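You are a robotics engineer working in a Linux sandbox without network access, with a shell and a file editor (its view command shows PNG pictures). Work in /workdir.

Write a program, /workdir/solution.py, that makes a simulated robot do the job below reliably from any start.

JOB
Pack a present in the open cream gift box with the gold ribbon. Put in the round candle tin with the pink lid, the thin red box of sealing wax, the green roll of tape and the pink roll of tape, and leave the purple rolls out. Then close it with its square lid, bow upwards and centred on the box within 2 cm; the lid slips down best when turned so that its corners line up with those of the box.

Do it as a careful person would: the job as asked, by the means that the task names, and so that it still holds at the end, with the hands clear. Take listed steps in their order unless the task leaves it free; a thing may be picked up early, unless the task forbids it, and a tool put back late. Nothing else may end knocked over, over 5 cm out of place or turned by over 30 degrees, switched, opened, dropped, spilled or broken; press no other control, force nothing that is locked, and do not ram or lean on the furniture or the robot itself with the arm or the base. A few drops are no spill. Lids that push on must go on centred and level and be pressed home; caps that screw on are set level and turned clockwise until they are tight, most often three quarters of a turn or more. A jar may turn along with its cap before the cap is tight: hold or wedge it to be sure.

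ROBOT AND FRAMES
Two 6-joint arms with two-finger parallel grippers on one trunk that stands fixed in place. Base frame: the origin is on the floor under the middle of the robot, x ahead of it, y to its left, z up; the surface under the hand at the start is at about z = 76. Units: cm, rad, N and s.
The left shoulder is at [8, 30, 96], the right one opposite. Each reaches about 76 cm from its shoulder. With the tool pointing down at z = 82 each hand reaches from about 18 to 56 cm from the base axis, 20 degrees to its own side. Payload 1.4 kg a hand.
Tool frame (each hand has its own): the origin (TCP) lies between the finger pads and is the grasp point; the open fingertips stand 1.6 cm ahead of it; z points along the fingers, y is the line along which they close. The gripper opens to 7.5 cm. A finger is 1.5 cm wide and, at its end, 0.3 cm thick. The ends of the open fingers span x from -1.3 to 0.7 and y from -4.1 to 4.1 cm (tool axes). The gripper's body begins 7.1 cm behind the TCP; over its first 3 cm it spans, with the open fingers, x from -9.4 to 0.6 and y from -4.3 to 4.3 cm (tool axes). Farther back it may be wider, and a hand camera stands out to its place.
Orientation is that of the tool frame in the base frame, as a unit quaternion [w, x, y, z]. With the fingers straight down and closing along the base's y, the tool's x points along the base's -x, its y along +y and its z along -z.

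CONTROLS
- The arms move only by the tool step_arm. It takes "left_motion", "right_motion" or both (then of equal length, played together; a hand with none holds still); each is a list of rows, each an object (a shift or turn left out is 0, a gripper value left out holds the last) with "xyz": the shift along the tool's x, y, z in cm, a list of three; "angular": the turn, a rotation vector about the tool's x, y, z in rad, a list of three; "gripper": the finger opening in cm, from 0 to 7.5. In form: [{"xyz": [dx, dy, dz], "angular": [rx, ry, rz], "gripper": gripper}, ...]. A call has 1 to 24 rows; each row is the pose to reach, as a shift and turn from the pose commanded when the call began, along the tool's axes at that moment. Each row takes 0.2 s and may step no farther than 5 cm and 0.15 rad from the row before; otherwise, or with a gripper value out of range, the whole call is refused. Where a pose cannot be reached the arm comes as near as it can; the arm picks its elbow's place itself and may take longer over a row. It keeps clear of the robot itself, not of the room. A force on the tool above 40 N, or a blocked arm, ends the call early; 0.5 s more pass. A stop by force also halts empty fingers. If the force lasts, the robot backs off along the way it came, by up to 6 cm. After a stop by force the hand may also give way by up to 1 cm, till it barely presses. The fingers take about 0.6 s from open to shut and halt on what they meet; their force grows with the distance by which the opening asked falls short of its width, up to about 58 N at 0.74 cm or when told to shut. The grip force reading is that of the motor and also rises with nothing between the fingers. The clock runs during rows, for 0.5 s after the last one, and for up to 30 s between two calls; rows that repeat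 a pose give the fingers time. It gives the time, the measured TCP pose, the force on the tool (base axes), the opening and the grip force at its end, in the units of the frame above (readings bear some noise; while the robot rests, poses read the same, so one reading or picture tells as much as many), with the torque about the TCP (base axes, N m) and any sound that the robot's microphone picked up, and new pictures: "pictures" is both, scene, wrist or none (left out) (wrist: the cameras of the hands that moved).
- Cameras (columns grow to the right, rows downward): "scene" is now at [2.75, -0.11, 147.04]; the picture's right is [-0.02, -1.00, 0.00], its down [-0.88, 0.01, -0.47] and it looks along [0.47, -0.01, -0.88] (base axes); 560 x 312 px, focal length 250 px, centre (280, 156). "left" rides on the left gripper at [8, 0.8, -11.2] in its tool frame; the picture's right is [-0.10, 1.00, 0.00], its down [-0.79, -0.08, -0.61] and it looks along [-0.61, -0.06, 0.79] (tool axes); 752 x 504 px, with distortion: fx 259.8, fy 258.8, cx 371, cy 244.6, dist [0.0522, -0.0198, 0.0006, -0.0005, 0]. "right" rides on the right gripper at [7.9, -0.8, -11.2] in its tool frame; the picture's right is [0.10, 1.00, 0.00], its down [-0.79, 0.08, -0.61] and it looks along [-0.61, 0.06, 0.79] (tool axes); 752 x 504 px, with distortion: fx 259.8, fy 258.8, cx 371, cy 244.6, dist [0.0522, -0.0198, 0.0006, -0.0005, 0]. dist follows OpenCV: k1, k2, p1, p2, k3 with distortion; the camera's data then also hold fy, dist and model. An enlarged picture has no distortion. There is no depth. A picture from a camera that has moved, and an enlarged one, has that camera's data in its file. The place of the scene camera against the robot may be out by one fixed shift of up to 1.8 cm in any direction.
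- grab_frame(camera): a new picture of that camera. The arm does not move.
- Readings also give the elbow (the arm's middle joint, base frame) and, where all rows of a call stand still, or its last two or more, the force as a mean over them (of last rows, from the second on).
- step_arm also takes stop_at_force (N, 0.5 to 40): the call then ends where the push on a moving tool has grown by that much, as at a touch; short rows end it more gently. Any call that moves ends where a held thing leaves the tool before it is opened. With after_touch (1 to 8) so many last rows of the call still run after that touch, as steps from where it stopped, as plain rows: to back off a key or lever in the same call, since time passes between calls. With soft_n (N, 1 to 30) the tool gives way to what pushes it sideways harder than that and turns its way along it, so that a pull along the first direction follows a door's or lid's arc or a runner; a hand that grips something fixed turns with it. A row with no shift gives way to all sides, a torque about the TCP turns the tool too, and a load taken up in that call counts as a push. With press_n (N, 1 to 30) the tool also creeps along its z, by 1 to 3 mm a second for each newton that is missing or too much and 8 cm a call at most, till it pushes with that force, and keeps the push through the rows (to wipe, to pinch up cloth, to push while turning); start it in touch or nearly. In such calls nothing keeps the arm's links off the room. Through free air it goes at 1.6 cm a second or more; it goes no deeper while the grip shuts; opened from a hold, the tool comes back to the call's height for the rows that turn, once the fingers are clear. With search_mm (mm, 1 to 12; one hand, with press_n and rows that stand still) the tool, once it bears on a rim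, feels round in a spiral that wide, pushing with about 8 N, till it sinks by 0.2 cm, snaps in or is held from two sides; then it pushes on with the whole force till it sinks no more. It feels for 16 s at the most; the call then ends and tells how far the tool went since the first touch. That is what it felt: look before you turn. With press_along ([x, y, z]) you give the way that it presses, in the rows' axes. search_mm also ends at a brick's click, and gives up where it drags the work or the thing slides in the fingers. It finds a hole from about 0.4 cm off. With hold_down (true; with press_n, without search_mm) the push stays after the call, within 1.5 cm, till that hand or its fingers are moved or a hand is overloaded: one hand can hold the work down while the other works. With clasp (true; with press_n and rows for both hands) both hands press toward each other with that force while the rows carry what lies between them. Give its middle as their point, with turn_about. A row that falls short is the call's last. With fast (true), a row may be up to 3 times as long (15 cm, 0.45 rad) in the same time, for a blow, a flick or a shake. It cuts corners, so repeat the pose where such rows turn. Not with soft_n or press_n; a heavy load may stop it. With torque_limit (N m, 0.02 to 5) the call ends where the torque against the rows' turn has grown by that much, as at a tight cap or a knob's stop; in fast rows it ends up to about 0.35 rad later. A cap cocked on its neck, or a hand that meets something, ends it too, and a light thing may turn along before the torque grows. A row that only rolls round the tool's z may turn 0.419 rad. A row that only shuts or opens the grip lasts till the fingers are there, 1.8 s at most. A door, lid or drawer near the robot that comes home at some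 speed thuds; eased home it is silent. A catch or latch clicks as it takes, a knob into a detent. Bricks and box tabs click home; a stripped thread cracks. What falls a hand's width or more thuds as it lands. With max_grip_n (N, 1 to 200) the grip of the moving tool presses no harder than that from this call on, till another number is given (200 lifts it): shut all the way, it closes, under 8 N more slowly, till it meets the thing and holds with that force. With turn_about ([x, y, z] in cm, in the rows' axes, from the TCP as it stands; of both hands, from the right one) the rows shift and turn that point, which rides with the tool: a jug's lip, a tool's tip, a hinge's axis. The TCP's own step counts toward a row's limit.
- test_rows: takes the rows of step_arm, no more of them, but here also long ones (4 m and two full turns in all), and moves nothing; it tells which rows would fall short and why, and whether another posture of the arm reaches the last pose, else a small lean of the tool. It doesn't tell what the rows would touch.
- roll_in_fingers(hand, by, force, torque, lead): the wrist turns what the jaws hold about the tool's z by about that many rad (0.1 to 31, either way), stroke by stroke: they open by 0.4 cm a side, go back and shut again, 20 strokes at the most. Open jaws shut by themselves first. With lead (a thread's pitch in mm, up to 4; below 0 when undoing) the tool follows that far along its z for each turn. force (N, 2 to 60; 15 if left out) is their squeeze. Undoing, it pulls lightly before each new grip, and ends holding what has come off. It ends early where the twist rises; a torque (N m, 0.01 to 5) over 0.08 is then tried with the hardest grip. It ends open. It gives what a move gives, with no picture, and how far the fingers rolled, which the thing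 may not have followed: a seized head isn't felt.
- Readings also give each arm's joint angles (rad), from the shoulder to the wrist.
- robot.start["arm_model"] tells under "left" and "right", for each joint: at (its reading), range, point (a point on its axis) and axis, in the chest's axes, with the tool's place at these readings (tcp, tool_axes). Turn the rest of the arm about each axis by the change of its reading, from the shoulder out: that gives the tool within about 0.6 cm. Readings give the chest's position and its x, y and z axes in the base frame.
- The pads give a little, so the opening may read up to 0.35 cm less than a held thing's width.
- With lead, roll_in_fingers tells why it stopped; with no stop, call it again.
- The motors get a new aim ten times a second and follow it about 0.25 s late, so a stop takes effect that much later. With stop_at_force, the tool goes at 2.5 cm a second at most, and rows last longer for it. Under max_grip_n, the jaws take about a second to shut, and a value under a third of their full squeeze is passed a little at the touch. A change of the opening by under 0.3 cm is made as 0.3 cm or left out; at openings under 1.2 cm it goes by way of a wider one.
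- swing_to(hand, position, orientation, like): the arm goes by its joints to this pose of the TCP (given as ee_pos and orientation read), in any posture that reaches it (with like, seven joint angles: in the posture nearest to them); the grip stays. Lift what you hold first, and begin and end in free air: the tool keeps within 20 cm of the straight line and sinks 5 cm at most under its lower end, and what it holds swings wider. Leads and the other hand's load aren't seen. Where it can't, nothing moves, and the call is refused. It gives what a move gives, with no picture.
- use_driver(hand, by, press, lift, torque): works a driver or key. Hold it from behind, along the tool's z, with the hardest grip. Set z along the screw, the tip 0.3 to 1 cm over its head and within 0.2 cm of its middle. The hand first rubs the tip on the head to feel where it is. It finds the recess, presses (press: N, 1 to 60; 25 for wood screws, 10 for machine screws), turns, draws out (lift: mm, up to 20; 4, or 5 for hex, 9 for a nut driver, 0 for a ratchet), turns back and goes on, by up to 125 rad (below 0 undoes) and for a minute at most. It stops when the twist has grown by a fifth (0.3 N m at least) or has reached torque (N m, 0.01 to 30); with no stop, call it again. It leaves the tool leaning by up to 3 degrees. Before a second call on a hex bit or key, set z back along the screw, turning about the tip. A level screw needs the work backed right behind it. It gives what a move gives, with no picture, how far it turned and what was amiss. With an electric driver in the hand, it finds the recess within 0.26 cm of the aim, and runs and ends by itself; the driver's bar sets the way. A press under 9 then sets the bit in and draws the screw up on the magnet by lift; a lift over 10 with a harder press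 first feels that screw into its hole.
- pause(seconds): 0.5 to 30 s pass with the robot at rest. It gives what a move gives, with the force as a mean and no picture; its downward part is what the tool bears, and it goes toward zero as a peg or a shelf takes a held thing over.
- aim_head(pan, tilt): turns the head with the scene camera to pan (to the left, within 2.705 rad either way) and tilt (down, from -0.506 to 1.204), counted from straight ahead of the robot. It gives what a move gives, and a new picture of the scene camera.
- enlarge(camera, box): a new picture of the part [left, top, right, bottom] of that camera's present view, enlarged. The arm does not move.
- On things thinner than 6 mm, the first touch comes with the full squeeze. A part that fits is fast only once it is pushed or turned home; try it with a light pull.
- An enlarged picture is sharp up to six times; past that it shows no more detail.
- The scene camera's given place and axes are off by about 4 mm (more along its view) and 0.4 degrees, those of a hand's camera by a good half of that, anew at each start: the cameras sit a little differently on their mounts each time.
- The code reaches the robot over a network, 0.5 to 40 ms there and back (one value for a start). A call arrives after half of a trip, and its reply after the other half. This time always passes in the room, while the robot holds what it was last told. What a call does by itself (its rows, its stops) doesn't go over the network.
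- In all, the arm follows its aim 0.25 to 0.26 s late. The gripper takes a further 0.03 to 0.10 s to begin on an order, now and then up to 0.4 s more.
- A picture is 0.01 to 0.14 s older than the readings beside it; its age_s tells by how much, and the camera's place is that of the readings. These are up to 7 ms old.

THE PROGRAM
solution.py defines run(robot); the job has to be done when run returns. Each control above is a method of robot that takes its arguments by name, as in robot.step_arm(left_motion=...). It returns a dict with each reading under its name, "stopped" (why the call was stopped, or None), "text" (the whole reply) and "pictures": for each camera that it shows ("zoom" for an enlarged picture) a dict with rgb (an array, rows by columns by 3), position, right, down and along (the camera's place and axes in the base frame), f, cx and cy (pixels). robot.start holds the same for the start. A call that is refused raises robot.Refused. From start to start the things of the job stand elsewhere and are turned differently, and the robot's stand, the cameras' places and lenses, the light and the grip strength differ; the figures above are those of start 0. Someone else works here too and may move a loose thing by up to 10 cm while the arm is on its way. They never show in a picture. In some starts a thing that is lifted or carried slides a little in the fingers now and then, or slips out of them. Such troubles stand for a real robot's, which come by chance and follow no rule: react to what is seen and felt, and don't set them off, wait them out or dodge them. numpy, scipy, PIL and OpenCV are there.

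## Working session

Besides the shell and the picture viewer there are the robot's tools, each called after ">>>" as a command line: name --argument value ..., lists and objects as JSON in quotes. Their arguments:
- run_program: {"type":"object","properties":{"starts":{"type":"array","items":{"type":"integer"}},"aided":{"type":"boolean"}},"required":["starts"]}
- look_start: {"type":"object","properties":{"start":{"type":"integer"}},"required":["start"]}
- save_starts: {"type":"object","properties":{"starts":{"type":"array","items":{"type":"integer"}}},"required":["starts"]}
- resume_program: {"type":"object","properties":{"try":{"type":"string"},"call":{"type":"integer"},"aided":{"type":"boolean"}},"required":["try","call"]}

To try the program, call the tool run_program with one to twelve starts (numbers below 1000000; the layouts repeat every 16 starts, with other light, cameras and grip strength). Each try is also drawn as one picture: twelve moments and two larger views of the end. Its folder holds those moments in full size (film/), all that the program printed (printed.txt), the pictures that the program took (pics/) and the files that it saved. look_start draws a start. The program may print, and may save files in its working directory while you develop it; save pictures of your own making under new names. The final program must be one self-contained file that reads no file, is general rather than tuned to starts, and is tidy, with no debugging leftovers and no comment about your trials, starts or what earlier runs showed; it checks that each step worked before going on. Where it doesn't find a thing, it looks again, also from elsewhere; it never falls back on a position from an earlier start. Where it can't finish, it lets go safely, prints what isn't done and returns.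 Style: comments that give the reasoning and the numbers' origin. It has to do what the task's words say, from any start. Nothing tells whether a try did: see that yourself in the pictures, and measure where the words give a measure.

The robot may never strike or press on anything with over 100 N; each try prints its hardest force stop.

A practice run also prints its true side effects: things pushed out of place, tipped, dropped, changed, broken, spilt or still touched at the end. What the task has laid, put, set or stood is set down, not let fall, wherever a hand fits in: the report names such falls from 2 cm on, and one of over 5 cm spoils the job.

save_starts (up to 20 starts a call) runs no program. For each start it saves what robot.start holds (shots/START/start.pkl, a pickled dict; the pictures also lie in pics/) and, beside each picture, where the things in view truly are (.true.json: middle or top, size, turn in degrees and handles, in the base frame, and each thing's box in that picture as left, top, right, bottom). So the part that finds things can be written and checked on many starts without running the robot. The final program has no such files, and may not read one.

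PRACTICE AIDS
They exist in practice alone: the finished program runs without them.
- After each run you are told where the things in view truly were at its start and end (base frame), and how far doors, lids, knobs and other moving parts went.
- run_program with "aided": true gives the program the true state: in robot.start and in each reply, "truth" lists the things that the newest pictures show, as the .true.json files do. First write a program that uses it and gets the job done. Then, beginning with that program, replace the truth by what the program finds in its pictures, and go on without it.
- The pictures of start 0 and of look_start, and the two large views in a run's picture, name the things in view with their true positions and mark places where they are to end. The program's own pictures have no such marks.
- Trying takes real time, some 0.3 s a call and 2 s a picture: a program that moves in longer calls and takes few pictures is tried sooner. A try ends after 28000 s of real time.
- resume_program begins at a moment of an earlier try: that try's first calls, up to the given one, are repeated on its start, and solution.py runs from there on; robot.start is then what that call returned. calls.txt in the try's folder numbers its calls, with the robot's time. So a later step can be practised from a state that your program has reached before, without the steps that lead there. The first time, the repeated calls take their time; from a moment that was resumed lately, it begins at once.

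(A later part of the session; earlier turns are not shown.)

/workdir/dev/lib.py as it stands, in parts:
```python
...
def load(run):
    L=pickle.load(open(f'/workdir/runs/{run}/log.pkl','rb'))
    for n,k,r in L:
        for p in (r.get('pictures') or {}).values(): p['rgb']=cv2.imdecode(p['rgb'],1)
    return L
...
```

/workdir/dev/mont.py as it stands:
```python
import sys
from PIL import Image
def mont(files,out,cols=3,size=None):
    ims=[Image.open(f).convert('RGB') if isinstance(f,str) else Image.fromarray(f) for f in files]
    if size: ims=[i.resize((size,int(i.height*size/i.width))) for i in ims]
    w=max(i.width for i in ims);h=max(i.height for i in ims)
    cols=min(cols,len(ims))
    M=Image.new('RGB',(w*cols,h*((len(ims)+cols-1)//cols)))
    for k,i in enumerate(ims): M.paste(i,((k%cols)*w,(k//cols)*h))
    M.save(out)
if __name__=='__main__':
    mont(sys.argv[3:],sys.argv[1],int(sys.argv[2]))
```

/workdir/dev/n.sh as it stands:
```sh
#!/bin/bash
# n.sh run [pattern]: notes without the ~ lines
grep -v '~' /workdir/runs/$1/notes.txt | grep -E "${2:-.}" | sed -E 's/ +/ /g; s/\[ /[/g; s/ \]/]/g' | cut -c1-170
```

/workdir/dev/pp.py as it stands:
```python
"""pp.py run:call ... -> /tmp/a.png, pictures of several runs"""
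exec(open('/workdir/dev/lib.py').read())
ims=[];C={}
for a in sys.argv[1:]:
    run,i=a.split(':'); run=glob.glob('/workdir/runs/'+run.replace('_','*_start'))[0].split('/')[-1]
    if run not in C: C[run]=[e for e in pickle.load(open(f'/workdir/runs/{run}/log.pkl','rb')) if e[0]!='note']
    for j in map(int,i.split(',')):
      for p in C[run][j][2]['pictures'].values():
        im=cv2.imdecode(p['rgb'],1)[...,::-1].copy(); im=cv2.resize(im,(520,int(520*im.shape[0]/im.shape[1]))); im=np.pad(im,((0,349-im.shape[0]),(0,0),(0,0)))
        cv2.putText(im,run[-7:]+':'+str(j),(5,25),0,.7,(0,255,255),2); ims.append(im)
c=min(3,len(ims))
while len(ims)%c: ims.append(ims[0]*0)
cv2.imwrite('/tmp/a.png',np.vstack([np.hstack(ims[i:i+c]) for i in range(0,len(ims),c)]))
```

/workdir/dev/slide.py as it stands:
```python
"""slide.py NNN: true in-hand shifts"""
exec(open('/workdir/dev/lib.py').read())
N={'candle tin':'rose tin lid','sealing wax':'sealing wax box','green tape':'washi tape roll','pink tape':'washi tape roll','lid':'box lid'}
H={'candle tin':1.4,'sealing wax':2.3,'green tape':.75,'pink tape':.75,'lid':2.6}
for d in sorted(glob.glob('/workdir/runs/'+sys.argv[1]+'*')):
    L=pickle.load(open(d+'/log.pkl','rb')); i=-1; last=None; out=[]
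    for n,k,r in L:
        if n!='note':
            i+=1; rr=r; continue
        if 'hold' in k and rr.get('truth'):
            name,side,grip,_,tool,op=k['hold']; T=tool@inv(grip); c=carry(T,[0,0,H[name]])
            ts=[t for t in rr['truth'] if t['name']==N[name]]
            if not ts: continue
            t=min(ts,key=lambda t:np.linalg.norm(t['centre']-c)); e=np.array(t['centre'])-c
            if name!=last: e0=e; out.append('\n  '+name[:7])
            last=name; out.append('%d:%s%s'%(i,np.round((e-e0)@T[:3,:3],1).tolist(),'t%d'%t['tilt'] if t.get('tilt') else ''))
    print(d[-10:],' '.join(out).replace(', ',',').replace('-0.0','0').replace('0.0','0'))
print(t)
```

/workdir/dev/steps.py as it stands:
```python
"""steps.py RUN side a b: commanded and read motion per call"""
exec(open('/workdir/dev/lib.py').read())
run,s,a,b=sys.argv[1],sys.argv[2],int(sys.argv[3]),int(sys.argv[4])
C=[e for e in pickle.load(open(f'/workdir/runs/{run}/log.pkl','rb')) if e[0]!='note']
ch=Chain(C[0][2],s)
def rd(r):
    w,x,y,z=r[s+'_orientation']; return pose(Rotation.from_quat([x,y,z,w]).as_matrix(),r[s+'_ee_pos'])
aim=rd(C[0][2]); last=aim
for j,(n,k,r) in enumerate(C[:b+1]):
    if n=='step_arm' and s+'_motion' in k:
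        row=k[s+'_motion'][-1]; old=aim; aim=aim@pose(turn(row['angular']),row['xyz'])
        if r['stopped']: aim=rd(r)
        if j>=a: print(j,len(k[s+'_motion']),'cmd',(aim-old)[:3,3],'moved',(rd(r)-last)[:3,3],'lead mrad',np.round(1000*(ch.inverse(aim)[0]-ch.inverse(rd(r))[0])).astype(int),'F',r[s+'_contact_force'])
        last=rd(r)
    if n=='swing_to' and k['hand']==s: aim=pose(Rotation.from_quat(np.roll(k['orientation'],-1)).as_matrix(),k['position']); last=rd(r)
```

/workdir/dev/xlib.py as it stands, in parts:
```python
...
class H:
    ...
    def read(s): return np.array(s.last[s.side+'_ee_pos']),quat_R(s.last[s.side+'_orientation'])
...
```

>>> run_program --starts '[102,108,109,110,111,112,113,114,115,116]' --aided true

```text
start 102: the program ran to its end; ended at 343 s after 233 calls; force stops 0; side effects: none; picture: runs/022_start102/film.png
truly, at the start (base frame, cm): rose candle tin middle [60.0, 18.0, 76.8], turned -90.0 degrees; gift box middle [59.9, 0.0, 80.8], turned 138.0 degrees; sealing wax box middle [46.3, 27.6, 78.3], turned -101.0 degrees; washi tape roll middle [37.2, 12.9, 76.7], turned -71.0 degrees; washi tape roll middle [39.3, -2.1, 76.7], turned -13.0 degrees; box lid middle [46.9, -21.5, 78.6], turned -74.0 degrees; rose tin lid middle [60.0, 18.0, 77.4], turned -90.0 degrees; card drawer middle [53.0, 28.3, 65.9], slid to 0.0 (shut 0.0, open 30.0); polish tin lid middle [55.0, 49.5, 78.3], turned -90.0 degrees; tape drawer middle [53.0, -26.0, 65.9], slid to 0.0 (shut 0.0, open 30.0); eraser middle [63.5, 32.5, 76.6], turned -20.0 degrees; beeswax polish tin middle [55.0, 49.5, 77.3], turned -90.0 degrees; sticker pack middle [64.6, -20.5, 81.7], turned -90.0 degrees; sticker pack middle [67.4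, -20.0, 81.9], turned -90.0 degrees; kraft card middle [65.0, -42.0, 76.0], turned -93.0 degrees; sticker pack middle [68.8, -19.5, 82.1], turned -90.0 degrees
truly, at the end (base frame, cm): gift box middle [63.3, 0.6, 80.8], turned 143.0 degrees; box lid middle [63.2, 0.5, 85.7], turned -36.0 degrees; polishing block middle [55.0, 40.0, 78.6], turned -90.0 degrees; polish tin lid middle [55.0, 49.5, 78.3], turned -90.0 degrees; beeswax polish tin middle [55.0, 49.5, 77.3], turned -90.0 degrees; duster middle [58.5, 62.5, 80.6], turned 0.0 degrees; eraser middle [63.5, 32.5, 76.6], turned -20.0 degrees; kraft card middle [65.0, -42.0, 76.0], turned -93.0 degrees; wooden rubber stamp middle [64.0, -55.0, 79.9], turned -90.0 degrees; tester pad middle [68.8, 42.0, 76.3], turned -86.0 degrees; card drawer middle [53.0, 28.3, 65.9], slid to 0.0 (shut 0.0, open 30.0); sticker pack middle [64.6, -20.5, 81.7], turned -90.0 degrees; tape drawer middle [53.0, -26.0, 65.9], slid to 0.0 (shut 0.0, open 30.0); sticker pack middle [67.4, -20.0, 81.9], turned -90.0 degrees; sticker pack middle [68.8, -19.5, 82.1], turned -90.0 degrees; sticker pack middle [70.2, -18.7, 81.7], turned -90.0 degrees
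truly, parts that move: card drawer slides from 0 (shut) to 300 (open) mm: 0 at the start, 0 to 0 on the way, 0 at the end; tape drawer slides from 0 (shut) to 300 (open) mm: 0 at the start, 0 to 0 on the way, 0 at the end; bow notebook cover turns from 0 (shut) to 180 (open) degrees: -0 at the start, -0 to -0 on the way, -0 at the end
Looking again: the pink tape isn't where it was
Looking again: the lid caught on the rim
Done: the four presents are in the box and its lid is on.

start 108: the program ran to its end; ended at 297 s after 206 calls; force stops 0; side effects: none; picture: runs/022_start108/film.png
truly, at the start (base frame, cm): rose candle tin middle [50.0, 23.0, 76.8], turned -90.0 degrees; gift box middle [43.5, 2.2, 80.8], turned -178.0 degrees; sealing wax box middle [32.8, 28.9, 78.3], turned -132.0 degrees; washi tape roll middle [31.6, 5.6, 76.7], turned -40.0 degrees; washi tape roll middle [32.7, -1.6, 76.7], turned 103.0 degrees; box lid middle [33.6, -28.7, 78.6], turned -110.0 degrees; rose tin lid middle [50.0, 23.0, 77.4], turned -90.0 degrees; polishing block middle [45.0, 45.0, 78.6], turned -90.0 degrees; eraser middle [53.5, 37.5, 76.6], turned -20.0 degrees; kraft card middle [55.0, -37.0, 76.0], turned -93.0 degrees; sticker pack middle [54.6, -15.5, 81.7], turned -90.0 degrees; card drawer middle [43.0, 33.3, 65.9], slid to 0.0 (shut 0.0, open 30.0); sticker pack middle [57.4, -15.0, 81.9], turned -90.0 degrees; tape drawer middle [43.0, -21.0, 65.9], slid to 0.0 (shut 0.0, open 30.0); sticker pack middle [58.8, -14.5, 82.1], turned -90.0 degrees; wooden rubber stamp middle [54.0, -50.0, 79.9], turned -90.0 degrees
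truly, at the end (base frame, cm): rose candle tin middle [46.5, 5.3, 77.2], turned -97.0 degrees; gift box middle [43.9, 2.6, 80.8], turned -177.0 degrees; sealing wax box middle [43.5, 1.3, 78.7], turned -117.0 degrees; washi tape roll middle [45.5, 5.8, 80.5], turned 136.0 degrees; box lid middle [43.9, 2.6, 85.7], turned -177.0 degrees; polishing block middle [45.0, 45.0, 78.6], turned -90.0 degrees; polish tin lid middle [45.0, 54.5, 78.3], turned -90.0 degrees; beeswax polish tin middle [45.0, 54.5, 77.3], turned -90.0 degrees; wooden rubber stamp middle [54.0, -50.0, 79.9], turned -90.0 degrees; eraser middle [53.5, 37.5, 76.6], turned -20.0 degrees; kraft card middle [55.0, -37.0, 76.0], turned -93.0 degrees; tester pad middle [58.8, 47.0, 76.3], turned -86.0 degrees; duster middle [48.5, 67.5, 80.6], turned 0.0 degrees; card drawer middle [43.0, 33.3, 65.9], slid to 0.0 (shut 0.0, open 30.0); ink pad middle [59.0, -63.0, 76.8], turned -90.0 degrees; sticker pack middle [54.6, -15.5, 81.7], turned -90.0 degrees
truly, parts that move: card drawer slides from 0 (shut) to 300 (open) mm: 0 at the start, 0 to 0 on the way, 0 at the end; tape drawer slides from 0 (shut) to 300 (open) mm: 0 at the start, 0 to 0 on the way, 0 at the end; bow notebook cover turns from 0 (shut) to 180 (open) degrees: -0 at the start, -0 to -0 on the way, -0 at the end
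Looking again: the lid isn't where it was
Done: the four presents are in the box and its lid is on.

start 109: the program ran to its end; ended at 310 s after 219 calls; force stops 0; side effects: none; picture: runs/022_start109/film.png
truly, at the start (base frame, cm): rose candle tin middle [50.0, 13.0, 76.8], turned -90.0 degrees; gift box middle [49.4, -1.6, 80.8], turned 62.0 degrees; sealing wax box middle [41.0, 21.6, 78.3], turned -80.0 degrees; washi tape roll middle [34.9, -2.1, 76.7], turned 44.0 degrees; washi tape roll middle [25.9, -16.7, 76.7], turned 159.0 degrees; box lid middle [36.4, -40.0, 78.6], turned -43.0 degrees; polishing block middle [45.0, 35.0, 78.6], turned -90.0 degrees; sticker pack middle [54.6, -25.5, 81.7], turned -90.0 degrees; polish tin lid middle [45.0, 44.5, 78.3], turned -90.0 degrees; eraser middle [53.5, 27.5, 76.6], turned -20.0 degrees; beeswax polish tin middle [45.0, 44.5, 77.3], turned -90.0 degrees; sticker pack middle [57.4, -25.0, 81.9], turned -90.0 degrees; sticker pack middle [58.8, -24.5, 82.1], turned -90.0 degrees; sticker pack middle [60.2, -23.7, 81.7], turned -90.0 degrees; tape drawer middle [43.0, -31.0, 65.9], slid to 0.0 (shut 0.0, open 30.0); rose tin lid middle [50.0, 13.0, 77.4], turned -90.0 degrees
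truly, at the end (base frame, cm): rose candle tin middle [53.8, -0.4, 77.2], turned -23.0 degrees; gift box middle [49.9, -1.3, 80.8], turned 61.0 degrees; sealing wax box middle [48.6, -3.1, 78.7], turned -133.0 degrees; washi tape roll middle [52.6, 0.6, 80.5], turned 120.0 degrees; box lid middle [49.9, -1.3, 85.7], turned 61.0 degrees; polish tin lid middle [45.0, 44.5, 78.3], turned -90.0 degrees; polishing block middle [45.0, 35.0, 78.6], turned -90.0 degrees; beeswax polish tin middle [45.0, 44.5, 77.3], turned -90.0 degrees; duster middle [48.5, 57.5, 80.6], turned 0.0 degrees; kraft card middle [55.0, -47.0, 76.0], turned -93.0 degrees; sticker pack middle [54.6, -25.5, 81.7], turned -90.0 degrees; eraser middle [53.5, 27.5, 76.6], turned -20.0 degrees; wooden rubber stamp middle [54.0, -60.0, 79.9], turned -90.0 degrees; tester pad middle [58.8, 37.0, 76.3], turned -86.0 degrees; sticker pack middle [57.4, -25.0, 81.9], turned -90.0 degrees; sticker pack middle [58.8, -24.5, 82.1], turned -90.0 degrees
truly, parts that move: tape drawer slides from 0 (shut) to 300 (open) mm: 0 at the start, 0 to 0 on the way, 0 at the end; card drawer slides from 0 (shut) to 300 (open) mm: 0 at the start, 0 to 0 on the way, 0 at the end; bow notebook cover turns from 0 (shut) to 180 (open) degrees: -0 at the start, -0 to -0 on the way, -0 at the end
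Looking again: the green tape isn't where it was
Done: the four presents are in the box and its lid is on.

start 110: the program ran to its end; ended at 260 s after 182 calls; force stops 0; side effects: none; picture: runs/022_start110/film.png
truly, at the start (base frame, cm): rose candle tin middle [60.0, 18.0, 76.8], turned -90.0 degrees; gift box middle [54.5, 1.6, 80.8], turned 157.0 degrees; sealing wax box middle [40.0, 23.2, 78.3], turned -66.0 degrees; washi tape roll middle [51.9, 14.4, 76.7], turned 10.0 degrees; washi tape roll middle [36.8, -5.1, 76.7], turned 71.0 degrees; box lid middle [50.1, -25.6, 78.6], turned -108.0 degrees; rose tin lid middle [60.0, 18.0, 77.4], turned -90.0 degrees; card drawer middle [53.0, 28.3, 65.9], slid to 0.0 (shut 0.0, open 30.0); tape drawer middle [53.0, -26.0, 65.9], slid to 0.0 (shut 0.0, open 30.0); eraser middle [63.5, 32.5, 76.6], turned -20.0 degrees; polish tin lid middle [55.0, 49.5, 78.3], turned -90.0 degrees; beeswax polish tin middle [55.0, 49.5, 77.3], turned -90.0 degrees; sticker pack middle [64.6, -20.5, 81.7], turned -90.0 degrees; sticker pack middle [67.4, -20.0, 81.9], turned -90.0 degrees; kraft card middle [65.0, -42.0, 76.0], turned -93.0 degrees; sticker pack middle [68.8, -19.5, 82.1], turned -90.0 degrees
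truly, at the end (base frame, cm): gift box middle [54.9, 1.5, 80.8], turned 159.0 degrees; sealing wax box middle [55.5, 3.9, 78.7], turned -98.0 degrees; washi tape roll middle [55.7, -1.4, 79.0], turned -3.0 degrees; washi tape roll middle [55.9, -1.2, 80.5], turned 29.0 degrees; box lid middle [54.9, 1.5, 85.7], turned -112.0 degrees; polishing block middle [55.0, 40.0, 78.6], turned -90.0 degrees; polish tin lid middle [55.0, 49.5, 78.3], turned -90.0 degrees; beeswax polish tin middle [55.0, 49.5, 77.3], turned -90.0 degrees; duster middle [58.5, 62.5, 80.6], turned 0.0 degrees; kraft card middle [65.0, -42.0, 76.0], turned -93.0 degrees; eraser middle [63.5, 32.5, 76.6], turned -20.0 degrees; wooden rubber stamp middle [64.0, -55.0, 79.9], turned -90.0 degrees; tester pad middle [68.8, 42.0, 76.3], turned -86.0 degrees; card drawer middle [53.0, 28.3, 65.9], slid to 0.0 (shut 0.0, open 30.0); sticker pack middle [64.6, -20.5, 81.7], turned -90.0 degrees; tape drawer middle [53.0, -26.0, 65.9], slid to 0.0 (shut 0.0, open 30.0)
truly, parts that move: card drawer slides from 0 (shut) to 300 (open) mm: 0 at the start, 0 to 0 on the way, 0 at the end; tape drawer slides from 0 (shut) to 300 (open) mm: 0 at the start, 0 to 0 on the way, 0 at the end; bow notebook cover turns from 0 (shut) to 180 (open) degrees: -0 at the start, -0 to -0 on the way, -0 at the end
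Done: the four presents are in the box and its lid is on.

start 111: the program ran to its end; ended at 311 s after 218 calls; force stops 0; side effects: none; picture: runs/022_start111/film.png
truly, at the start (base frame, cm): rose candle tin middle [55.0, 23.0, 76.8], turned -90.0 degrees; gift box middle [49.2, 6.5, 80.8], turned -114.0 degrees; sealing wax box middle [35.1, 30.6, 78.3], turned 48.0 degrees; washi tape roll middle [32.5, 15.5, 76.7], turned -165.0 degrees; washi tape roll middle [33.4, -10.2, 76.7], turned -15.0 degrees; box lid middle [40.6, -26.0, 78.6], turned 61.0 degrees; rose tin lid middle [55.0, 23.0, 77.4], turned -90.0 degrees; polishing block middle [50.0, 45.0, 78.6], turned -90.0 degrees; eraser middle [58.5, 37.5, 76.6], turned -20.0 degrees; card drawer middle [48.0, 33.3, 65.9], slid to 0.0 (shut 0.0, open 30.0); kraft card middle [60.0, -37.0, 76.0], turned -93.0 degrees; sticker pack middle [59.6, -15.5, 81.7], turned -90.0 degrees; tape drawer middle [48.0, -21.0, 65.9], slid to 0.0 (shut 0.0, open 30.0); sticker pack middle [62.4, -15.0, 81.9], turned -90.0 degrees; polish tin lid middle [50.0, 54.5, 78.3], turned -90.0 degrees; beeswax polish tin middle [50.0, 54.5, 77.3], turned -90.0 degrees
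truly, at the end (base frame, cm): gift box middle [49.7, 6.7, 80.8], turned -114.0 degrees; sealing wax box middle [48.5, 5.1, 78.7], turned 41.0 degrees; washi tape roll middle [52.2, 8.9, 79.0], turned 179.0 degrees; washi tape roll middle [52.3, 8.8, 80.5], turned 81.0 degrees; box lid middle [49.6, 6.6, 85.7], turned 66.0 degrees; polishing block middle [50.0, 45.0, 78.6], turned -90.0 degrees; polish tin lid middle [50.0, 54.5, 78.3], turned -90.0 degrees; beeswax polish tin middle [50.0, 54.5, 77.3], turned -90.0 degrees; wooden rubber stamp middle [59.0, -50.0, 79.9], turned -90.0 degrees; eraser middle [58.5, 37.5, 76.6], turned -20.0 degrees; kraft card middle [60.0, -37.0, 76.0], turned -93.0 degrees; duster middle [53.5, 67.5, 80.6], turned 0.0 degrees; tester pad middle [63.8, 47.0, 76.3], turned -86.0 degrees; card drawer middle [48.0, 33.3, 65.9], slid to 0.0 (shut 0.0, open 30.0); sticker pack middle [59.6, -15.5, 81.7], turned -90.0 degrees; tape drawer middle [48.0, -21.0, 65.9], slid to 0.0 (shut 0.0, open 30.0)
truly, parts that move: card drawer slides from 0 (shut) to 300 (open) mm: 0 at the start, 0 to 0 on the way, 0 at the end; tape drawer slides from 0 (shut) to 300 (open) mm: 0 at the start, 0 to 0 on the way, 0 at the end; bow notebook cover turns from 0 (shut) to 180 (open) degrees: -0 at the start, -0 to -0 on the way, -0 at the end
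Looking again: stopped in row 1 (left hand): the held thing left the tool
Done: the four presents are in the box and its lid is on.

start 112: the program ran to its end; ended at 267 s after 180 calls; force stops 0; side effects: none; picture: runs/022_start112/film.png
truly, at the start (base frame, cm): rose candle tin middle [55.0, 18.0, 76.8], turned -90.0 degrees; gift box middle [48.4, 0.8, 80.8], turned -90.0 degrees; sealing wax box middle [38.1, 16.7, 78.3], turned 61.0 degrees; washi tape roll middle [34.9, 1.8, 76.7], turned 8.0 degrees; washi tape roll middle [35.5, -7.0, 76.7], turned -22.0 degrees; box lid middle [42.1, -20.1, 78.6], turned -159.0 degrees; polishing block middle [50.0, 40.0, 78.6], turned -90.0 degrees; rose tin lid middle [55.0, 18.0, 77.4], turned -90.0 degrees; eraser middle [58.5, 32.5, 76.6], turned -20.0 degrees; sticker pack middle [59.6, -20.5, 81.7], turned -90.0 degrees; card drawer middle [48.0, 28.3, 65.9], slid to 0.0 (shut 0.0, open 30.0); tape drawer middle [48.0, -26.0, 65.9], slid to 0.0 (shut 0.0, open 30.0); polish tin lid middle [50.0, 49.5, 78.3], turned -90.0 degrees; beeswax polish tin middle [50.0, 49.5, 77.3], turned -90.0 degrees; sticker pack middle [62.4, -20.0, 81.9], turned -90.0 degrees; kraft card middle [60.0, -42.0, 76.0], turned -93.0 degrees
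truly, at the end (base frame, cm): rose candle tin middle [51.5, 3.7, 77.2], turned -54.0 degrees; gift box middle [48.8, 1.4, 80.8], turned -90.0 degrees; sealing wax box middle [48.6, -0.5, 78.7], turned 77.0 degrees; box lid middle [48.8, 1.3, 85.7], turned -180.0 degrees; polishing block middle [50.0, 40.0, 78.6], turned -90.0 degrees; polish tin lid middle [50.0, 49.5, 78.3], turned -90.0 degrees; beeswax polish tin middle [50.0, 49.5, 77.3], turned -90.0 degrees; duster middle [53.5, 62.5, 80.6], turned 0.0 degrees; eraser middle [58.5, 32.5, 76.6], turned -20.0 degrees; kraft card middle [60.0, -42.0, 76.0], turned -93.0 degrees; wooden rubber stamp middle [59.0, -55.0, 79.9], turned -90.0 degrees; tester pad middle [63.8, 42.0, 76.3], turned -86.0 degrees; card drawer middle [48.0, 28.3, 65.9], slid to 0.0 (shut 0.0, open 30.0); sticker pack middle [59.6, -20.5, 81.7], turned -90.0 degrees; tape drawer middle [48.0, -26.0, 65.9], slid to 0.0 (shut 0.0, open 30.0); sticker pack middle [62.4, -20.0, 81.9], turned -90.0 degrees
truly, parts that move: card drawer slides from 0 (shut) to 300 (open) mm: 0 at the start, 0 to 0 on the way, 0 at the end; tape drawer slides from 0 (shut) to 300 (open) mm: 0 at the start, 0 to 0 on the way, 0 at the end; bow notebook cover turns from 0 (shut) to 180 (open) degrees: -0 at the start, -0 to -0 on the way, -0 at the end
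Done: the four presents are in the box and its lid is on.

start 113: the program ran to its end; ended at 292 s after 197 calls; force stops 0; side effects: none; picture: runs/022_start113/film.png
truly, at the start (base frame, cm): rose candle tin middle [60.0, 13.0, 76.8], turned -90.0 degrees; gift box middle [58.4, -4.6, 80.8], turned 59.0 degrees; sealing wax box middle [41.6, 1.6, 78.3], turned 151.0 degrees; washi tape roll middle [35.0, -8.2, 76.7], turned 160.0 degrees; washi tape roll middle [38.4, -18.8, 76.7], turned 74.0 degrees; box lid middle [52.5, -39.3, 78.6], turned -92.0 degrees; polishing block middle [55.0, 35.0, 78.6], turned -90.0 degrees; polish tin lid middle [55.0, 44.5, 78.3], turned -90.0 degrees; beeswax polish tin middle [55.0, 44.5, 77.3], turned -90.0 degrees; sticker pack middle [64.6, -25.5, 81.7], turned -90.0 degrees; tape drawer middle [53.0, -31.0, 65.9], slid to 0.0 (shut 0.0, open 30.0); eraser middle [63.5, 27.5, 76.6], turned -20.0 degrees; card drawer middle [53.0, 23.3, 65.9], slid to 0.0 (shut 0.0, open 30.0); rose tin lid middle [60.0, 13.0, 77.4], turned -90.0 degrees; sticker pack middle [67.4, -25.0, 81.9], turned -90.0 degrees; sticker pack middle [68.8, -24.5, 82.1], turned -90.0 degrees
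truly, at the end (base frame, cm): gift box middle [58.8, -4.6, 80.8], turned 58.0 degrees; sealing wax box middle [59.8, -3.2, 78.7], turned 85.0 degrees; washi tape roll middle [59.8, -7.9, 79.0], turned 168.0 degrees; washi tape roll middle [60.0, -8.3, 80.5], turned 78.0 degrees; box lid middle [58.7, -4.7, 85.7], turned 58.0 degrees; polish tin lid middle [55.0, 44.5, 78.3], turned -90.0 degrees; polishing block middle [55.0, 35.0, 78.6], turned -90.0 degrees; beeswax polish tin middle [55.0, 44.5, 77.3], turned -90.0 degrees; duster middle [58.5, 57.5, 80.6], turned 0.0 degrees; kraft card middle [65.0, -47.0, 76.0], turned -93.0 degrees; sticker pack middle [64.6, -25.5, 81.7], turned -90.0 degrees; eraser middle [63.5, 27.5, 76.6], turned -20.0 degrees; tape drawer middle [53.0, -31.0, 65.9], slid to 0.0 (shut 0.0, open 30.0); wooden rubber stamp middle [64.0, -60.0, 79.9], turned -90.0 degrees; sticker pack middle [67.4, -25.0, 81.9], turned -90.0 degrees; tester pad middle [68.8, 37.0, 76.3], turned -86.0 degrees
truly, parts that move: tape drawer slides from 0 (shut) to 300 (open) mm: 0 at the start, 0 to 0 on the way, 0 at the end; card drawer slides from 0 (shut) to 300 (open) mm: 0 at the start, 0 to 0 on the way, 0 at the end; bow notebook cover turns from 0 (shut) to 180 (open) degrees: -0 at the start, -0 to -0 on the way, -0 at the end
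Done: the four presents are in the box and its lid is on.

start 114: the program ran to its end; ended at 289 s after 194 calls; force stops 0; side effects: none; picture: runs/022_start114/film.png
truly, at the start (base frame, cm): rose candle tin middle [50.0, 18.0, 76.8], turned -90.0 degrees; gift box middle [49.2, 0.3, 80.8], turned -152.0 degrees; sealing wax box middle [27.0, 26.1, 78.3], turned -154.0 degrees; washi tape roll middle [28.4, 11.6, 76.7], turned 37.0 degrees; washi tape roll middle [27.0, -2.1, 76.7], turned 34.0 degrees; box lid middle [32.8, -21.7, 78.6], turned 82.0 degrees; polishing block middle [45.0, 40.0, 78.6], turned -90.0 degrees; eraser middle [53.5, 32.5, 76.6], turned -20.0 degrees; sticker pack middle [54.6, -20.5, 81.7], turned -90.0 degrees; rose tin lid middle [50.0, 18.0, 77.4], turned -90.0 degrees; sticker pack middle [57.4, -20.0, 81.9], turned -90.0 degrees; polish tin lid middle [45.0, 49.5, 78.3], turned -90.0 degrees; sticker pack middle [58.8, -19.5, 82.1], turned -90.0 degrees; beeswax polish tin middle [45.0, 49.5, 77.3], turned -90.0 degrees; card drawer middle [43.0, 28.3, 65.9], slid to 0.0 (shut 0.0, open 30.0); kraft card middle [55.0, -42.0, 76.0], turned -93.0 degrees
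truly, at the end (base frame, cm): gift box middle [49.5, 0.2, 80.8], turned -151.0 degrees; box lid middle [49.4, 0.3, 85.7], turned 119.0 degrees; polishing block middle [45.0, 40.0, 78.6], turned -90.0 degrees; polish tin lid middle [45.0, 49.5, 78.3], turned -90.0 degrees; beeswax polish tin middle [45.0, 49.5, 77.3], turned -90.0 degrees; kraft card middle [55.0, -42.0, 76.0], turned -93.0 degrees; wooden rubber stamp middle [54.0, -55.0, 79.9], turned -90.0 degrees; eraser middle [53.5, 32.5, 76.6], turned -20.0 degrees; duster middle [48.5, 62.5, 80.6], turned 0.0 degrees; tester pad middle [58.8, 42.0, 76.3], turned -86.0 degrees; sticker pack middle [54.6, -20.5, 81.7], turned -90.0 degrees; sticker pack middle [57.4, -20.0, 81.9], turned -90.0 degrees; sticker pack middle [58.8, -19.5, 82.1], turned -90.0 degrees; card drawer middle [43.0, 28.3, 65.9], slid to 0.0 (shut 0.0, open 30.0); sticker pack middle [63.2, -21.8, 82.5], turned -90.0 degrees; sticker pack middle [61.6, -20.2, 81.7], turned -90.0 degrees
truly, parts that move: card drawer slides from 0 (shut) to 300 (open) mm: 0 at the start, 0 to 0 on the way, 0 at the end; tape drawer slides from 0 (shut) to 300 (open) mm: 0 at the start, 0 to 0 on the way, 0 at the end; bow notebook cover turns from 0 (shut) to 180 (open) degrees: -0 at the start, -0 to -0 on the way, -0 at the end
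Done: the four presents are in the box and its lid is on.

start 115: the program ran to its end; ended at 376 s after 255 calls; force stops 0; side effects: none; picture: runs/022_start115/film.png
truly, at the start (base frame, cm): rose candle tin middle [55.0, 13.0, 76.8], turned -90.0 degrees; gift box middle [53.2, -6.9, 80.8], turned -114.0 degrees; sealing wax box middle [43.0, 14.5, 78.3], turned 163.0 degrees; washi tape roll middle [31.2, 11.6, 76.7], turned -26.0 degrees; washi tape roll middle [39.9, -5.1, 76.7], turned 112.0 degrees; box lid middle [45.0, -42.1, 78.6], turned 80.0 degrees; polishing block middle [50.0, 35.0, 78.6], turned -90.0 degrees; polish tin lid middle [50.0, 44.5, 78.3], turned -90.0 degrees; sticker pack middle [59.6, -25.5, 81.7], turned -90.0 degrees; beeswax polish tin middle [50.0, 44.5, 77.3], turned -90.0 degrees; eraser middle [58.5, 27.5, 76.6], turned -20.0 degrees; tape drawer middle [48.0, -31.0, 65.9], slid to 0.0 (shut 0.0, open 30.0); sticker pack middle [62.4, -25.0, 81.9], turned -90.0 degrees; card drawer middle [48.0, 23.3, 65.9], slid to 0.0 (shut 0.0, open 30.0); sticker pack middle [63.8, -24.5, 82.1], turned -90.0 degrees; rose tin lid middle [55.0, 13.0, 77.4], turned -90.0 degrees
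truly, at the end (base frame, cm): gift box middle [47.6, -13.4, 80.8], turned -115.0 degrees; sealing wax box middle [49.2, -11.5, 78.7], turned 81.0 degrees; washi tape roll middle [47.4, -15.8, 79.0], turned -8.0 degrees; washi tape roll middle [47.6, -15.9, 80.5], turned 95.0 degrees; box lid middle [47.6, -13.4, 85.7], turned 155.0 degrees; polish tin lid middle [50.0, 44.5, 78.3], turned -90.0 degrees; beeswax polish tin middle [50.0, 44.5, 77.3], turned -90.0 degrees; polishing block middle [50.0, 35.0, 78.6], turned -90.0 degrees; duster middle [53.5, 57.5, 80.6], turned 0.0 degrees; kraft card middle [60.0, -47.0, 76.0], turned -93.0 degrees; sticker pack middle [59.6, -25.5, 81.7], turned -90.0 degrees; eraser middle [58.5, 27.5, 76.6], turned -20.0 degrees; rose tin lid middle [48.6, -16.3, 77.8], turned -162.0 degrees; wooden rubber stamp middle [59.0, -60.0, 79.9], turned -90.0 degrees; tape drawer middle [48.0, -31.0, 65.9], slid to 0.0 (shut 0.0, open 30.0); sticker pack middle [62.4, -25.0, 81.9], turned -90.0 degrees
truly, parts that move: tape drawer slides from 0 (shut) to 300 (open) mm: 0 at the start, 0 to 0 on the way, 0 at the end; card drawer slides from 0 (shut) to 300 (open) mm: 0 at the start, 0 to 0 on the way, 0 at the end; bow notebook cover turns from 0 (shut) to 180 (open) degrees: -0 at the start, -0 to -0 on the way, -0 at the end
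Looking again: the gift box isn't where it was
Looking again: stopped in row 5 (right hand): the held thing left the tool
Done: the four presents are in the box and its lid is on.

start 116: the program ran to its end; ended at 319 s after 216 calls; force stops 0; side effects: none; picture: runs/022_start116/film.png
truly, at the start (base frame, cm): rose candle tin middle [55.0, 13.0, 76.8], turned -90.0 degrees; gift box middle [48.9, 1.1, 80.8], turned 97.0 degrees; sealing wax box middle [29.8, 19.1, 78.3], turned -17.0 degrees; washi tape roll middle [34.8, -4.8, 76.7], turned -89.0 degrees; washi tape roll middle [43.7, -12.2, 76.7], turned -11.0 degrees; box lid middle [42.5, -38.1, 78.6], turned 96.0 degrees; polishing block middle [50.0, 35.0, 78.6], turned -90.0 degrees; polish tin lid middle [50.0, 44.5, 78.3], turned -90.0 degrees; beeswax polish tin middle [50.0, 44.5, 77.3], turned -90.0 degrees; sticker pack middle [59.6, -25.5, 81.7], turned -90.0 degrees; eraser middle [58.5, 27.5, 76.6], turned -20.0 degrees; tape drawer middle [48.0, -31.0, 65.9], slid to 0.0 (shut 0.0, open 30.0); sticker pack middle [62.4, -25.0, 81.9], turned -90.0 degrees; card drawer middle [48.0, 23.3, 65.9], slid to 0.0 (shut 0.0, open 30.0); rose tin lid middle [55.0, 13.0, 77.4], turned -90.0 degrees; sticker pack middle [63.8, -24.5, 82.1], turned -90.0 degrees
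truly, at the end (base frame, cm): gift box middle [49.1, 1.4, 80.8], turned 97.0 degrees; sealing wax box middle [48.2, 2.5, 78.7], turned -48.0 degrees; washi tape roll middle [51.4, -0.9, 79.0], turned -115.0 degrees; washi tape roll middle [51.4, -1.3, 80.5], turned -56.0 degrees; box lid middle [49.1, 1.4, 85.7], turned -174.0 degrees; polish tin lid middle [50.0, 44.5, 78.3], turned -90.0 degrees; beeswax polish tin middle [50.0, 44.5, 77.3], turned -90.0 degrees; polishing block middle [50.0, 35.0, 78.6], turned -90.0 degrees; duster middle [53.5, 57.5, 80.6], turned 0.0 degrees; sticker pack middle [59.6, -25.5, 81.7], turned -90.0 degrees; kraft card middle [60.0, -47.0, 76.0], turned -93.0 degrees; sticker pack middle [62.4, -25.0, 81.9], turned -90.0 degrees; eraser middle [58.5, 27.5, 76.6], turned -20.0 degrees; tester pad middle [63.8, 37.0, 76.3], turned -86.0 degrees; wooden rubber stamp middle [59.0, -60.0, 79.9], turned -90.0 degrees; tape drawer middle [48.0, -31.0, 65.9], slid to 0.0 (shut 0.0, open 30.0)
truly, parts that move: tape drawer slides from 0 (shut) to 300 (open) mm: 0 at the start, 0 to 0 on the way, 0 at the end; card drawer slides from 0 (shut) to 300 (open) mm: 0 at the start, 0 to 0 on the way, 0 at the end; bow notebook cover turns from 0 (shut) to 180 (open) degrees: -0 at the start, -0 to -0 on the way, -0 at the end
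Looking again: the pink tape isn't where it was
Done: the four presents are in the box and its lid is on.
```

```bash
cd /workdir && dev/n.sh 022_start102 'gift|SETBACK|lid s|PACK|RELAY|BLOCK|release|in box|plan' | cut -c1-110 | tail -n +3; for s in 111 115; do dev/n.sh 022_start$s 'SETBACK|STOPPED|PACK|RELAY|BLOCK|release|in box|survey|MISS' | cut -c1-110 | grep -A8 -B2 STOPPED; done; python3 dev/slide.py 022_start11[15] | head -20
```

```text
[36] spot gift box [59.08 -0.35 75.93] [0.01 -0. -0.01] 0.01 [0.97] [1.]
[36] PACK candle tin left 50. 0.03 0.
[45] plan 0.01 [2.28 -2.12 1.21] [0.19 0.93 10.06]
[47] spot gift box [59.04 -0.49 75.95] [-0.04 -0.14 0.02] 0.18 [0.93] [0.61]
[49] spot gift box [58.94 -0.51 75.96] [-0.09 -0.02 0.01] 0.1 [0.92] [0.54]
[56] release [2.32 -2.28 1.51] [0.13 -0.06 0.29] 6.51
[65] spot gift box [58.7 -0.73 75.91] [-0.24 -0.22 -0.05] 0.34 [1.] [0.95]
[65] in box candle tin [2.46 -2.7 0.03] 0.7 [1.] [1.]
[65] PACK sealing wax left 40. 0.33 0.33
[79] plan 0.38 [-2.16 -0.25 0.78] [-1.18 0.51 9.79]
[81] spot gift box [58.96 -0.58 75.89] [0.25 0.15 -0.02] 0.31 [0.99] [0.61]
[83] spot gift box [58.89 -0.61 75.96] [-0.07 -0.03 0.06] 0.1 [0.84] [0.6]
[88] release [-2.12 -0.13 0.69] [-0.05 0.1 0.] 1.38
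[97] spot gift box [58.65 -0.7 75.89] [-0.23 -0.09 -0.07] 0.26 [1.] [0.95]
[97] in box sealing wax [-2.34 0.15 0.58] 0.41 [0.83] [1.]
[97] PACK green tape right 40. 0.11 0.11
[110] plan 0.11 [2.52 -1.26 2.33] [-0.76 0.26 8.32]
[112] spot gift box [58.99 -0.43 75.99] [0.33 0.26 0.1] 0.44 [1.] [0.66]
[114] spot gift box [58.91 -0.24 76.08] [-0.07 0.19 0.09] 0.22 [0.9] [0.58]
[119] release [2.45 -1.26 2.21] [-0.05 -0.05 0.] 4.32
[126] spot gift box [58.64 -0.59 76.01] [-0.28 -0.36 -0.07] 0.47 [1.] [0.95]
[126] in box green tape [2.67 -1.2 2.22] 0.27 [1.] [1.]
[126] PACK pink tape right 40. 0.05 0.05
[130] SETBACK the pink tape isn't where it was
[138] survey gift box [59.05 -0.35] 48.8 [0.98]
[138] PACK pink tape right 50. 0.11 0.06
[151] plan 0.07 [2.71 -0.96 3.8] [-0.01 0.04 6.8]
[153] spot gift box [58.91 -0.42 76.03] [-0.14 -0.07 0.03] 0.18 [0.99] [0.71]
[156] spot gift box [58.94 -0.32 76.16] [0.03 0.1 0.13] 0.11 [0.93] [0.6]
[166] release [2.81 -1.01 3.75] [0.1 0.04 0.] 4.21
[173] spot gift box [58.68 -0.59 75.95] [-0.26 -0.27 -0.21] 0.38 [1.] [0.95]
[173] in box pink tape [3.16 -0.89 3.29] 2.42 [1.] [1.]
[173] PACK lid left 50. 0.06 0.06
[177] spot gift box [59. -0.5 75.92] [0.32 0.09 -0.03] 0.35 [0.95] [0.69]
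[198] lid step [0.18 -0.11 0.13]
[200] lid step [0.06 -0.1 0.03]
[203] lid step [0.07 0.07 0.06]
[205] lid sunk [0.87 -0.23 0.58 0.11 -0.09 0.08]
[205] SETBACK the lid caught on the rim
[211] survey gift box [61.65 -0.12] 52.82 [0.98]
[220] lid step [-0.09 0.09 -0.3]
[222] lid step [-0.05 -0.06 -0.06]
[224] lid step [-0.07 0.07 -0.]
[226] lid sunk [-0.17 0.16 -0.01 0.01 0.02 -0.]
[228] lid seated [0.49 0.04 0.29]
[11] survey pink tape [34.14 -11.16] -0. [0.88]
[36] PACK candle tin left 30. -0.04 -0.06
[51] STOPPED stopped in row 1 (left hand): the held thing left the tool; the commanded pose is now the measure
[51] SETBACK stopped in row 1 (left hand): the held thing left the tool; the commanded pose is now the measure
[63] survey gift box [49.97 5.5] 66.59 [0.97]
[63] survey lid [41.29 -26.91] 61.06 [1.]
[63] survey candle tin [55.39 21.85] 0.02 [0.85]
[63] survey sealing wax [35.84 29.57] 138.31 [0.88]
[63] survey green tape [33.22 14.49] -0. [0.77]
[63] survey pink tape [34.14 -11.16] -0. [0.88]
[63] PACK candle tin left 50. 0. -0.01
[45] survey pink tape [41.44 -5.51] -0. [0.88]
[57] PACK candle tin right 50. 0. -0.01
[70] STOPPED stopped in row 5 (right hand): the held thing left the tool; the commanded pose is now the measur
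[70] SETBACK stopped in row 5 (right hand): the held thing left the tool; the commanded pose is now the measur
[82] survey gift box [48.46 -14.32] 65.61 [0.95]
[82] survey lid [46.72 -42.41] 80.21 [0.93]
[82] survey candle tin [56.08 12.22] 0.01 [1.]
[82] survey sealing wax [44.41 14.07] 72.78 [0.91]
[82] survey green tape [32.65 11.12] -0. [0.81]
[82] survey pink tape [41.44 -5.51] -0. [0.88]
[82] PACK candle tin left 40. 0.04 -0.01
2_start111 
  candle  48:[0,0,0] 50:[0,0,-2.2]t3 73:[0.1,0.1,0.1] 75:[0.1,0,0]t1 77:[0,0.2,0]t17 80:[0,0.1,0]t17 
  sealing 100:[0,0,0] 102:[0,-0.1,0] 104:[-0.1,0.1,-0.1]t2 107:[-0.2,0.2,-0.1]t2 
  green t 130:[0,0,0] 132:[0.1,0,-0.1]t1 134:[0,0.1,0.1]t1 140:[0.1,0,0]t1 
  pink ta 167:[0,0,0] 169:[-0.1,0,0] 172:[-0.4,0,0.2] 174:[-0.5,-0.1,0.2]t1 
  lid 195:[0,0,0] 197:[-0.1,-0.2,0.1] 199:[-0.3,-0.2,0.1]t11 211:[-0.2,-0.1,0]t2
2_start115 
  candle  67:[0,0,0] 69:[-0.1,0.1,-0.1]t2 92:[-0.3,-0.5,0.3] 94:[-0.3,-0.5,0.4] 96:[0.1,0,0.2]t11 103:[0,0,0.1]t11 
  sealing 132:[0,0,0] 134:[0,0,-0.1]t1 136:[-0.2,0.1,-0.6]t3 138:[-0.2,0.1,-0.5]t2 
  green t 163:[0,0,0] 165:[-0.1,0.2,-0.1] 167:[0.1,0.2,0]t4 169:[0,0.2,-0.1]t3 
  pink ta 195:[0,0,0] 197:[0,0,-0.2] 199:[0.1,-0.2,-0.3]t11 206:[0.1,-0.1,-0.4]t11 
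  lid 234:[0,0,0] 236:[0,0,-0.1]t1 238:[0.3,-0.2,0.1]t11 248:[0.1,0,0]t1
{'name': 'box lid', 'centre': [47.9, -13.3, 86.8], 'size': [13.9, 13.9, 5.2], 'yaw': 156.0, 'tilt': 1, 'foot_top_z': [84.0, 89.6]}
```

```bash
cd /workdir && cat > dev/tr.py <<'E'
"""tr.py RUN side a b name: readings and truth per call"""
exec(open('/workdir/dev/lib.py').read())
L=[e for e in pickle.load(open(f'/workdir/runs/{sys.argv[1]}/log.pkl','rb')) if e[0]!='note']; s=sys.argv[2]
for j in range(int(sys.argv[3]),int(sys.argv[4])+1):
    n,k,r=L[j]
    print(j,n[:5],r.get('time'),r.get(s+'_opening'),r.get(s+'_finger_force'),r.get(s+'_ee_pos'),[(t['name'][:8],t['centre'],t['yaw'],t.get('tilt')) for t in r.get('truth') or [] if any(a in t['name'] for a in sys.argv[5:])],[l for l in r.get('text','').split('\n') if 'sound' in l or 'hear' in l])
E
python3 dev/tr.py 022_start111 left 46 53 'rose tin'; python3 dev/tr.py 022_start115 right 66 72 'rose tin'; dev/n.sh 022_start111 'hold|shut' | head -4;  python3 dev/tr.py 022_start102 left 194 209 'box lid' 'gift'; python3 dev/steps.py 022_start102 left 196 206; dev/n.sh 022_start102 'hold|shut' | tail -8; python3 dev/pp.py 022_111:48,50 022_102:191,205
```

```text
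46 step_ 62.7 7.5 0.1 [54.41, 23.04, 78.22] [('rose tin', [55.0, 23.0, 77.4], -90.0, 0)] []
47 step_ 65.1 6.58 17.4 [54.4, 23.04, 78.2] [('rose tin', [55.0, 23.0, 77.4], -90.0, 0)] []
48 grab_ None None None None [('rose tin', [55.0, 23.0, 77.4], -90.0, 0)] []
49 step_ 66.4 6.66 0.0 [54.16, 23.15, 80.69] [('rose tin', [54.7, 23.2, 77.6], -88.0, 2)] []
50 grab_ None None None None [('rose tin', [54.7, 23.1, 77.7], -88.0, 3)] []
51 step_ 68.0 4.1 0.1 [54.32, 22.99, 81.51] [('rose tin', [54.7, 22.9, 77.4], -88.0, 0)] []
52 pause 69.5 1.79 0.1 [54.32, 23.01, 81.53] [('rose tin', [54.7, 22.9, 77.4], -88.0, 0)] []
53 step_ 71.3 7.47 0.1 [54.17, 23.2, 92.96] [('rose tin', [54.7, 22.9, 77.4], -88.0, 0)] []
66 step_ 91.3 6.58 15.5 [55.06, 11.48, 77.53] [('rose tin', [55.2, 12.9, 77.4], -90.0, 0)] []
67 grab_ None None None None [('rose tin', [55.2, 12.9, 77.4], -90.0, 0)] []
68 step_ 92.7 6.58 15.2 [54.58, 11.09, 78.72] [('rose tin', [54.6, 12.5, 78.4], -90.0, 2)] []
69 grab_ None None None None [('rose tin', [54.6, 12.5, 78.4], -90.0, 2)] []
70 step_ 95.0 4.52 0.0 [54.64, 11.37, 87.44] [('rose tin', [54.6, 12.6, 77.4], -89.0, 0)] []
71 pause 96.5 2.43 0.1 [54.65, 11.36, 87.45] [('rose tin', [54.6, 12.6, 77.4], -89.0, 0)] []
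72 step_ 97.8 7.49 0.1 [54.7, 11.19, 91.58] [('rose tin', [54.6, 12.6, 77.4], -89.0, 0)] []
[47] shut candle tin 6.58 17.4
[48] hold [-0.05 0.01 -0.04] [-0.15 -0.54 0.09] [1.] [0.69] 6.58
[50] hold [0.59 0. 0.94] [-1.09 -0.55 0.62] [0.97] [0.83] 6.66
[72] shut candle tin 6.59 17.1
194 step_ 290.4 1.73 16.9 [56.42, 0.13, 92.01] [('gift box', [59.9, 0.0, 80.8], 138.0, 0), ('box lid', [58.3, -0.7, 90.0], -36.0, 13)] []
195 step_ 291.1 1.73 16.5 [56.27, 0.23, 91.89] [('gift box', [59.9, 0.0, 80.8], 138.0, 0), ('box lid', [58.1, -0.5, 89.9], -36.0, 13)] []
196 step_ 292.9 1.73 17.2 [56.45, 0.07, 90.64] [('gift box', [59.9, 0.0, 80.8], 138.0, 0), ('box lid', [58.4, -0.7, 88.7], -36.0, 13)] []
197 step_ 293.6 1.73 17.0 [56.53, 0.15, 90.51] [('gift box', [59.9, 0.0, 80.8], 138.0, 0), ('box lid', [58.4, -0.7, 88.6], -36.0, 13)] []
198 step_ 294.3 1.73 17.0 [56.48, 0.1, 90.37] [('gift box', [59.9, 0.0, 80.8], 138.0, 0), ('box lid', [58.4, -0.7, 88.5], -36.0, 13)] []
199 step_ 296.1 1.73 16.8 [56.86, 0.57, 90.28] [('gift box', [60.0, 0.1, 80.8], 138.0, 0), ('box lid', [58.7, -0.5, 88.3], -37.0, 12)] []
200 step_ 296.8 1.73 16.7 [57.37, 1.27, 90.28] [('gift box', [60.5, 0.9, 80.8], 138.0, 0), ('box lid', [59.2, 0.2, 88.4], -37.0, 12)] []
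201 step_ 298.3 1.73 16.9 [58.56, 0.67, 90.25] [('gift box', [61.7, 0.6, 80.8], 139.0, 0), ('box lid', [60.4, -0.2, 88.4], -37.0, 12)] []
202 step_ 299.2 1.73 16.9 [58.59, 0.52, 90.34] [('gift box', [61.8, 0.5, 80.8], 139.0, 0), ('box lid', [60.5, -0.2, 88.4], -37.0, 13)] []
203 step_ 299.9 1.73 17.0 [58.56, 0.43, 90.31] [('gift box', [61.8, 0.5, 80.8], 139.0, 0), ('box lid', [60.5, -0.2, 88.4], -37.0, 13)] []
204 step_ 302.8 1.73 16.9 [60.47, 0.32, 89.38] [('gift box', [62.6, 0.2, 80.8], 143.0, 0), ('box lid', [62.1, -0.7, 87.3], -37.0, 9)] []
205 grab_ None None None None [('gift box', [62.6, 0.2, 80.8], 143.0, 0), ('box lid', [62.1, -0.7, 87.3], -37.0, 9)] []
206 pause 304.4 1.73 17.1 [60.54, 0.31, 89.35] [('gift box', [62.6, 0.1, 80.8], 143.0, 0), ('box lid', [62.2, -0.6, 87.2], -37.0, 9)] []
207 step_ 305.9 1.73 17.4 [60.37, 0.48, 91.25] [('gift box', [62.5, 0.2, 80.8], 143.0, 0), ('box lid', [61.9, -0.5, 88.9], -37.0, 8)] []
208 step_ 310.9 1.73 16.6 [38.64, 42.09, 95.93] [('gift box', [62.5, 0.2, 80.8], 143.0, 0), ('box lid', [38.5, 42.2, 92.9], 4.0, 35)] []
209 aim_h 311.9 1.73 16.5 [38.64, 42.08, 95.92] [('gift box', [62.5, 0.2, 80.8], 143.0, 0), ('box lid', [38.5, 42.2, 92.9], 4.0, 35)] []
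196 6 cmd [-0.16  0.09 -3.01] moved [ 0.18 -0.16 -1.25] lead mrad [-2 13  6 -5 -1 -3] F [0.0, 0.1, 1.5]
197 1 cmd [-0.15  0.15 -0.41] moved [ 0.08  0.08 -0.13] lead mrad [-2 14  6  7 -6 -5] F [0.8, -1.0, 2.0]
198 1 cmd [-0.26  0.03 -0.27] moved [-0.05 -0.05 -0.14] lead mrad [ 0 13  5 21 -2 -4] F [-2.1, 1.0, 2.0]
199 6 cmd [1.2  1.19 0.28] moved [ 0.38  0.47 -0.09] lead mrad [-11  18 -10  20  18 -19] F [-3.6, 0.9, 0.8]
200 1 cmd [0.52 0.73 0.07] moved [0.51 0.7  0.  ] lead mrad [ -7  16  -4   9  34 -16] F [-8.2, 3.3, 0.3]
201 5 cmd [ 0.94 -1.42 -0.01] moved [ 1.19 -0.6  -0.03] lead mrad [  2  19  -8   6  20 -12] F [-6.2, 4.3, 0.4]
202 1 cmd [-0.13 -0.33 -0.08] moved [ 0.03 -0.15  0.09] lead mrad [ 4 18  0 -2 15 -6] F [3.5, -2.5, 3.0]
203 1 cmd [-0.12 -0.22  0.02] moved [-0.03 -0.09 -0.03] lead mrad [  5  14   7 -10   7  -1] F [-1.5, 1.3, 1.3]
204 12 cmd [ 1.9   0.41 -1.98] moved [ 1.91 -0.11 -0.93] lead mrad [ -9  29   5   1 -13  10] F [-8.7, 3.4, 2.3]
[156] hold [0.21 -0. 0.14] [0.9 5.31 -1.26] [0.97] [0.75] 4.21
[186] shut lid 1.73 17.4
[187] hold [-0.28 -0. 0.71] [6.38 -0.27 4.55] [0.61] [0.94] 1.73
[189] hold [-0.44 -0.04 -0.51] [7.37 -4.51 -0.42] [0.68] [0.92] 1.73
[191] hold [-0.05 0.04 -0.08] [-0.52 -0.63 -0.06] [0.52] [0.92] 1.73
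[205] hold [0.18 0.03 0.62] [-8.1 0.86 1.85] [0.83] [0.94] 1.73
[213] hold [-0. 0.03 -0.02] [0.01 -0. 0.44] [0.65] [0.94] 1.73
[226] hold [0.04 0.01 -0.02] [0.32 0.6 -0.13] [0.74] [0.94] 1.73
```

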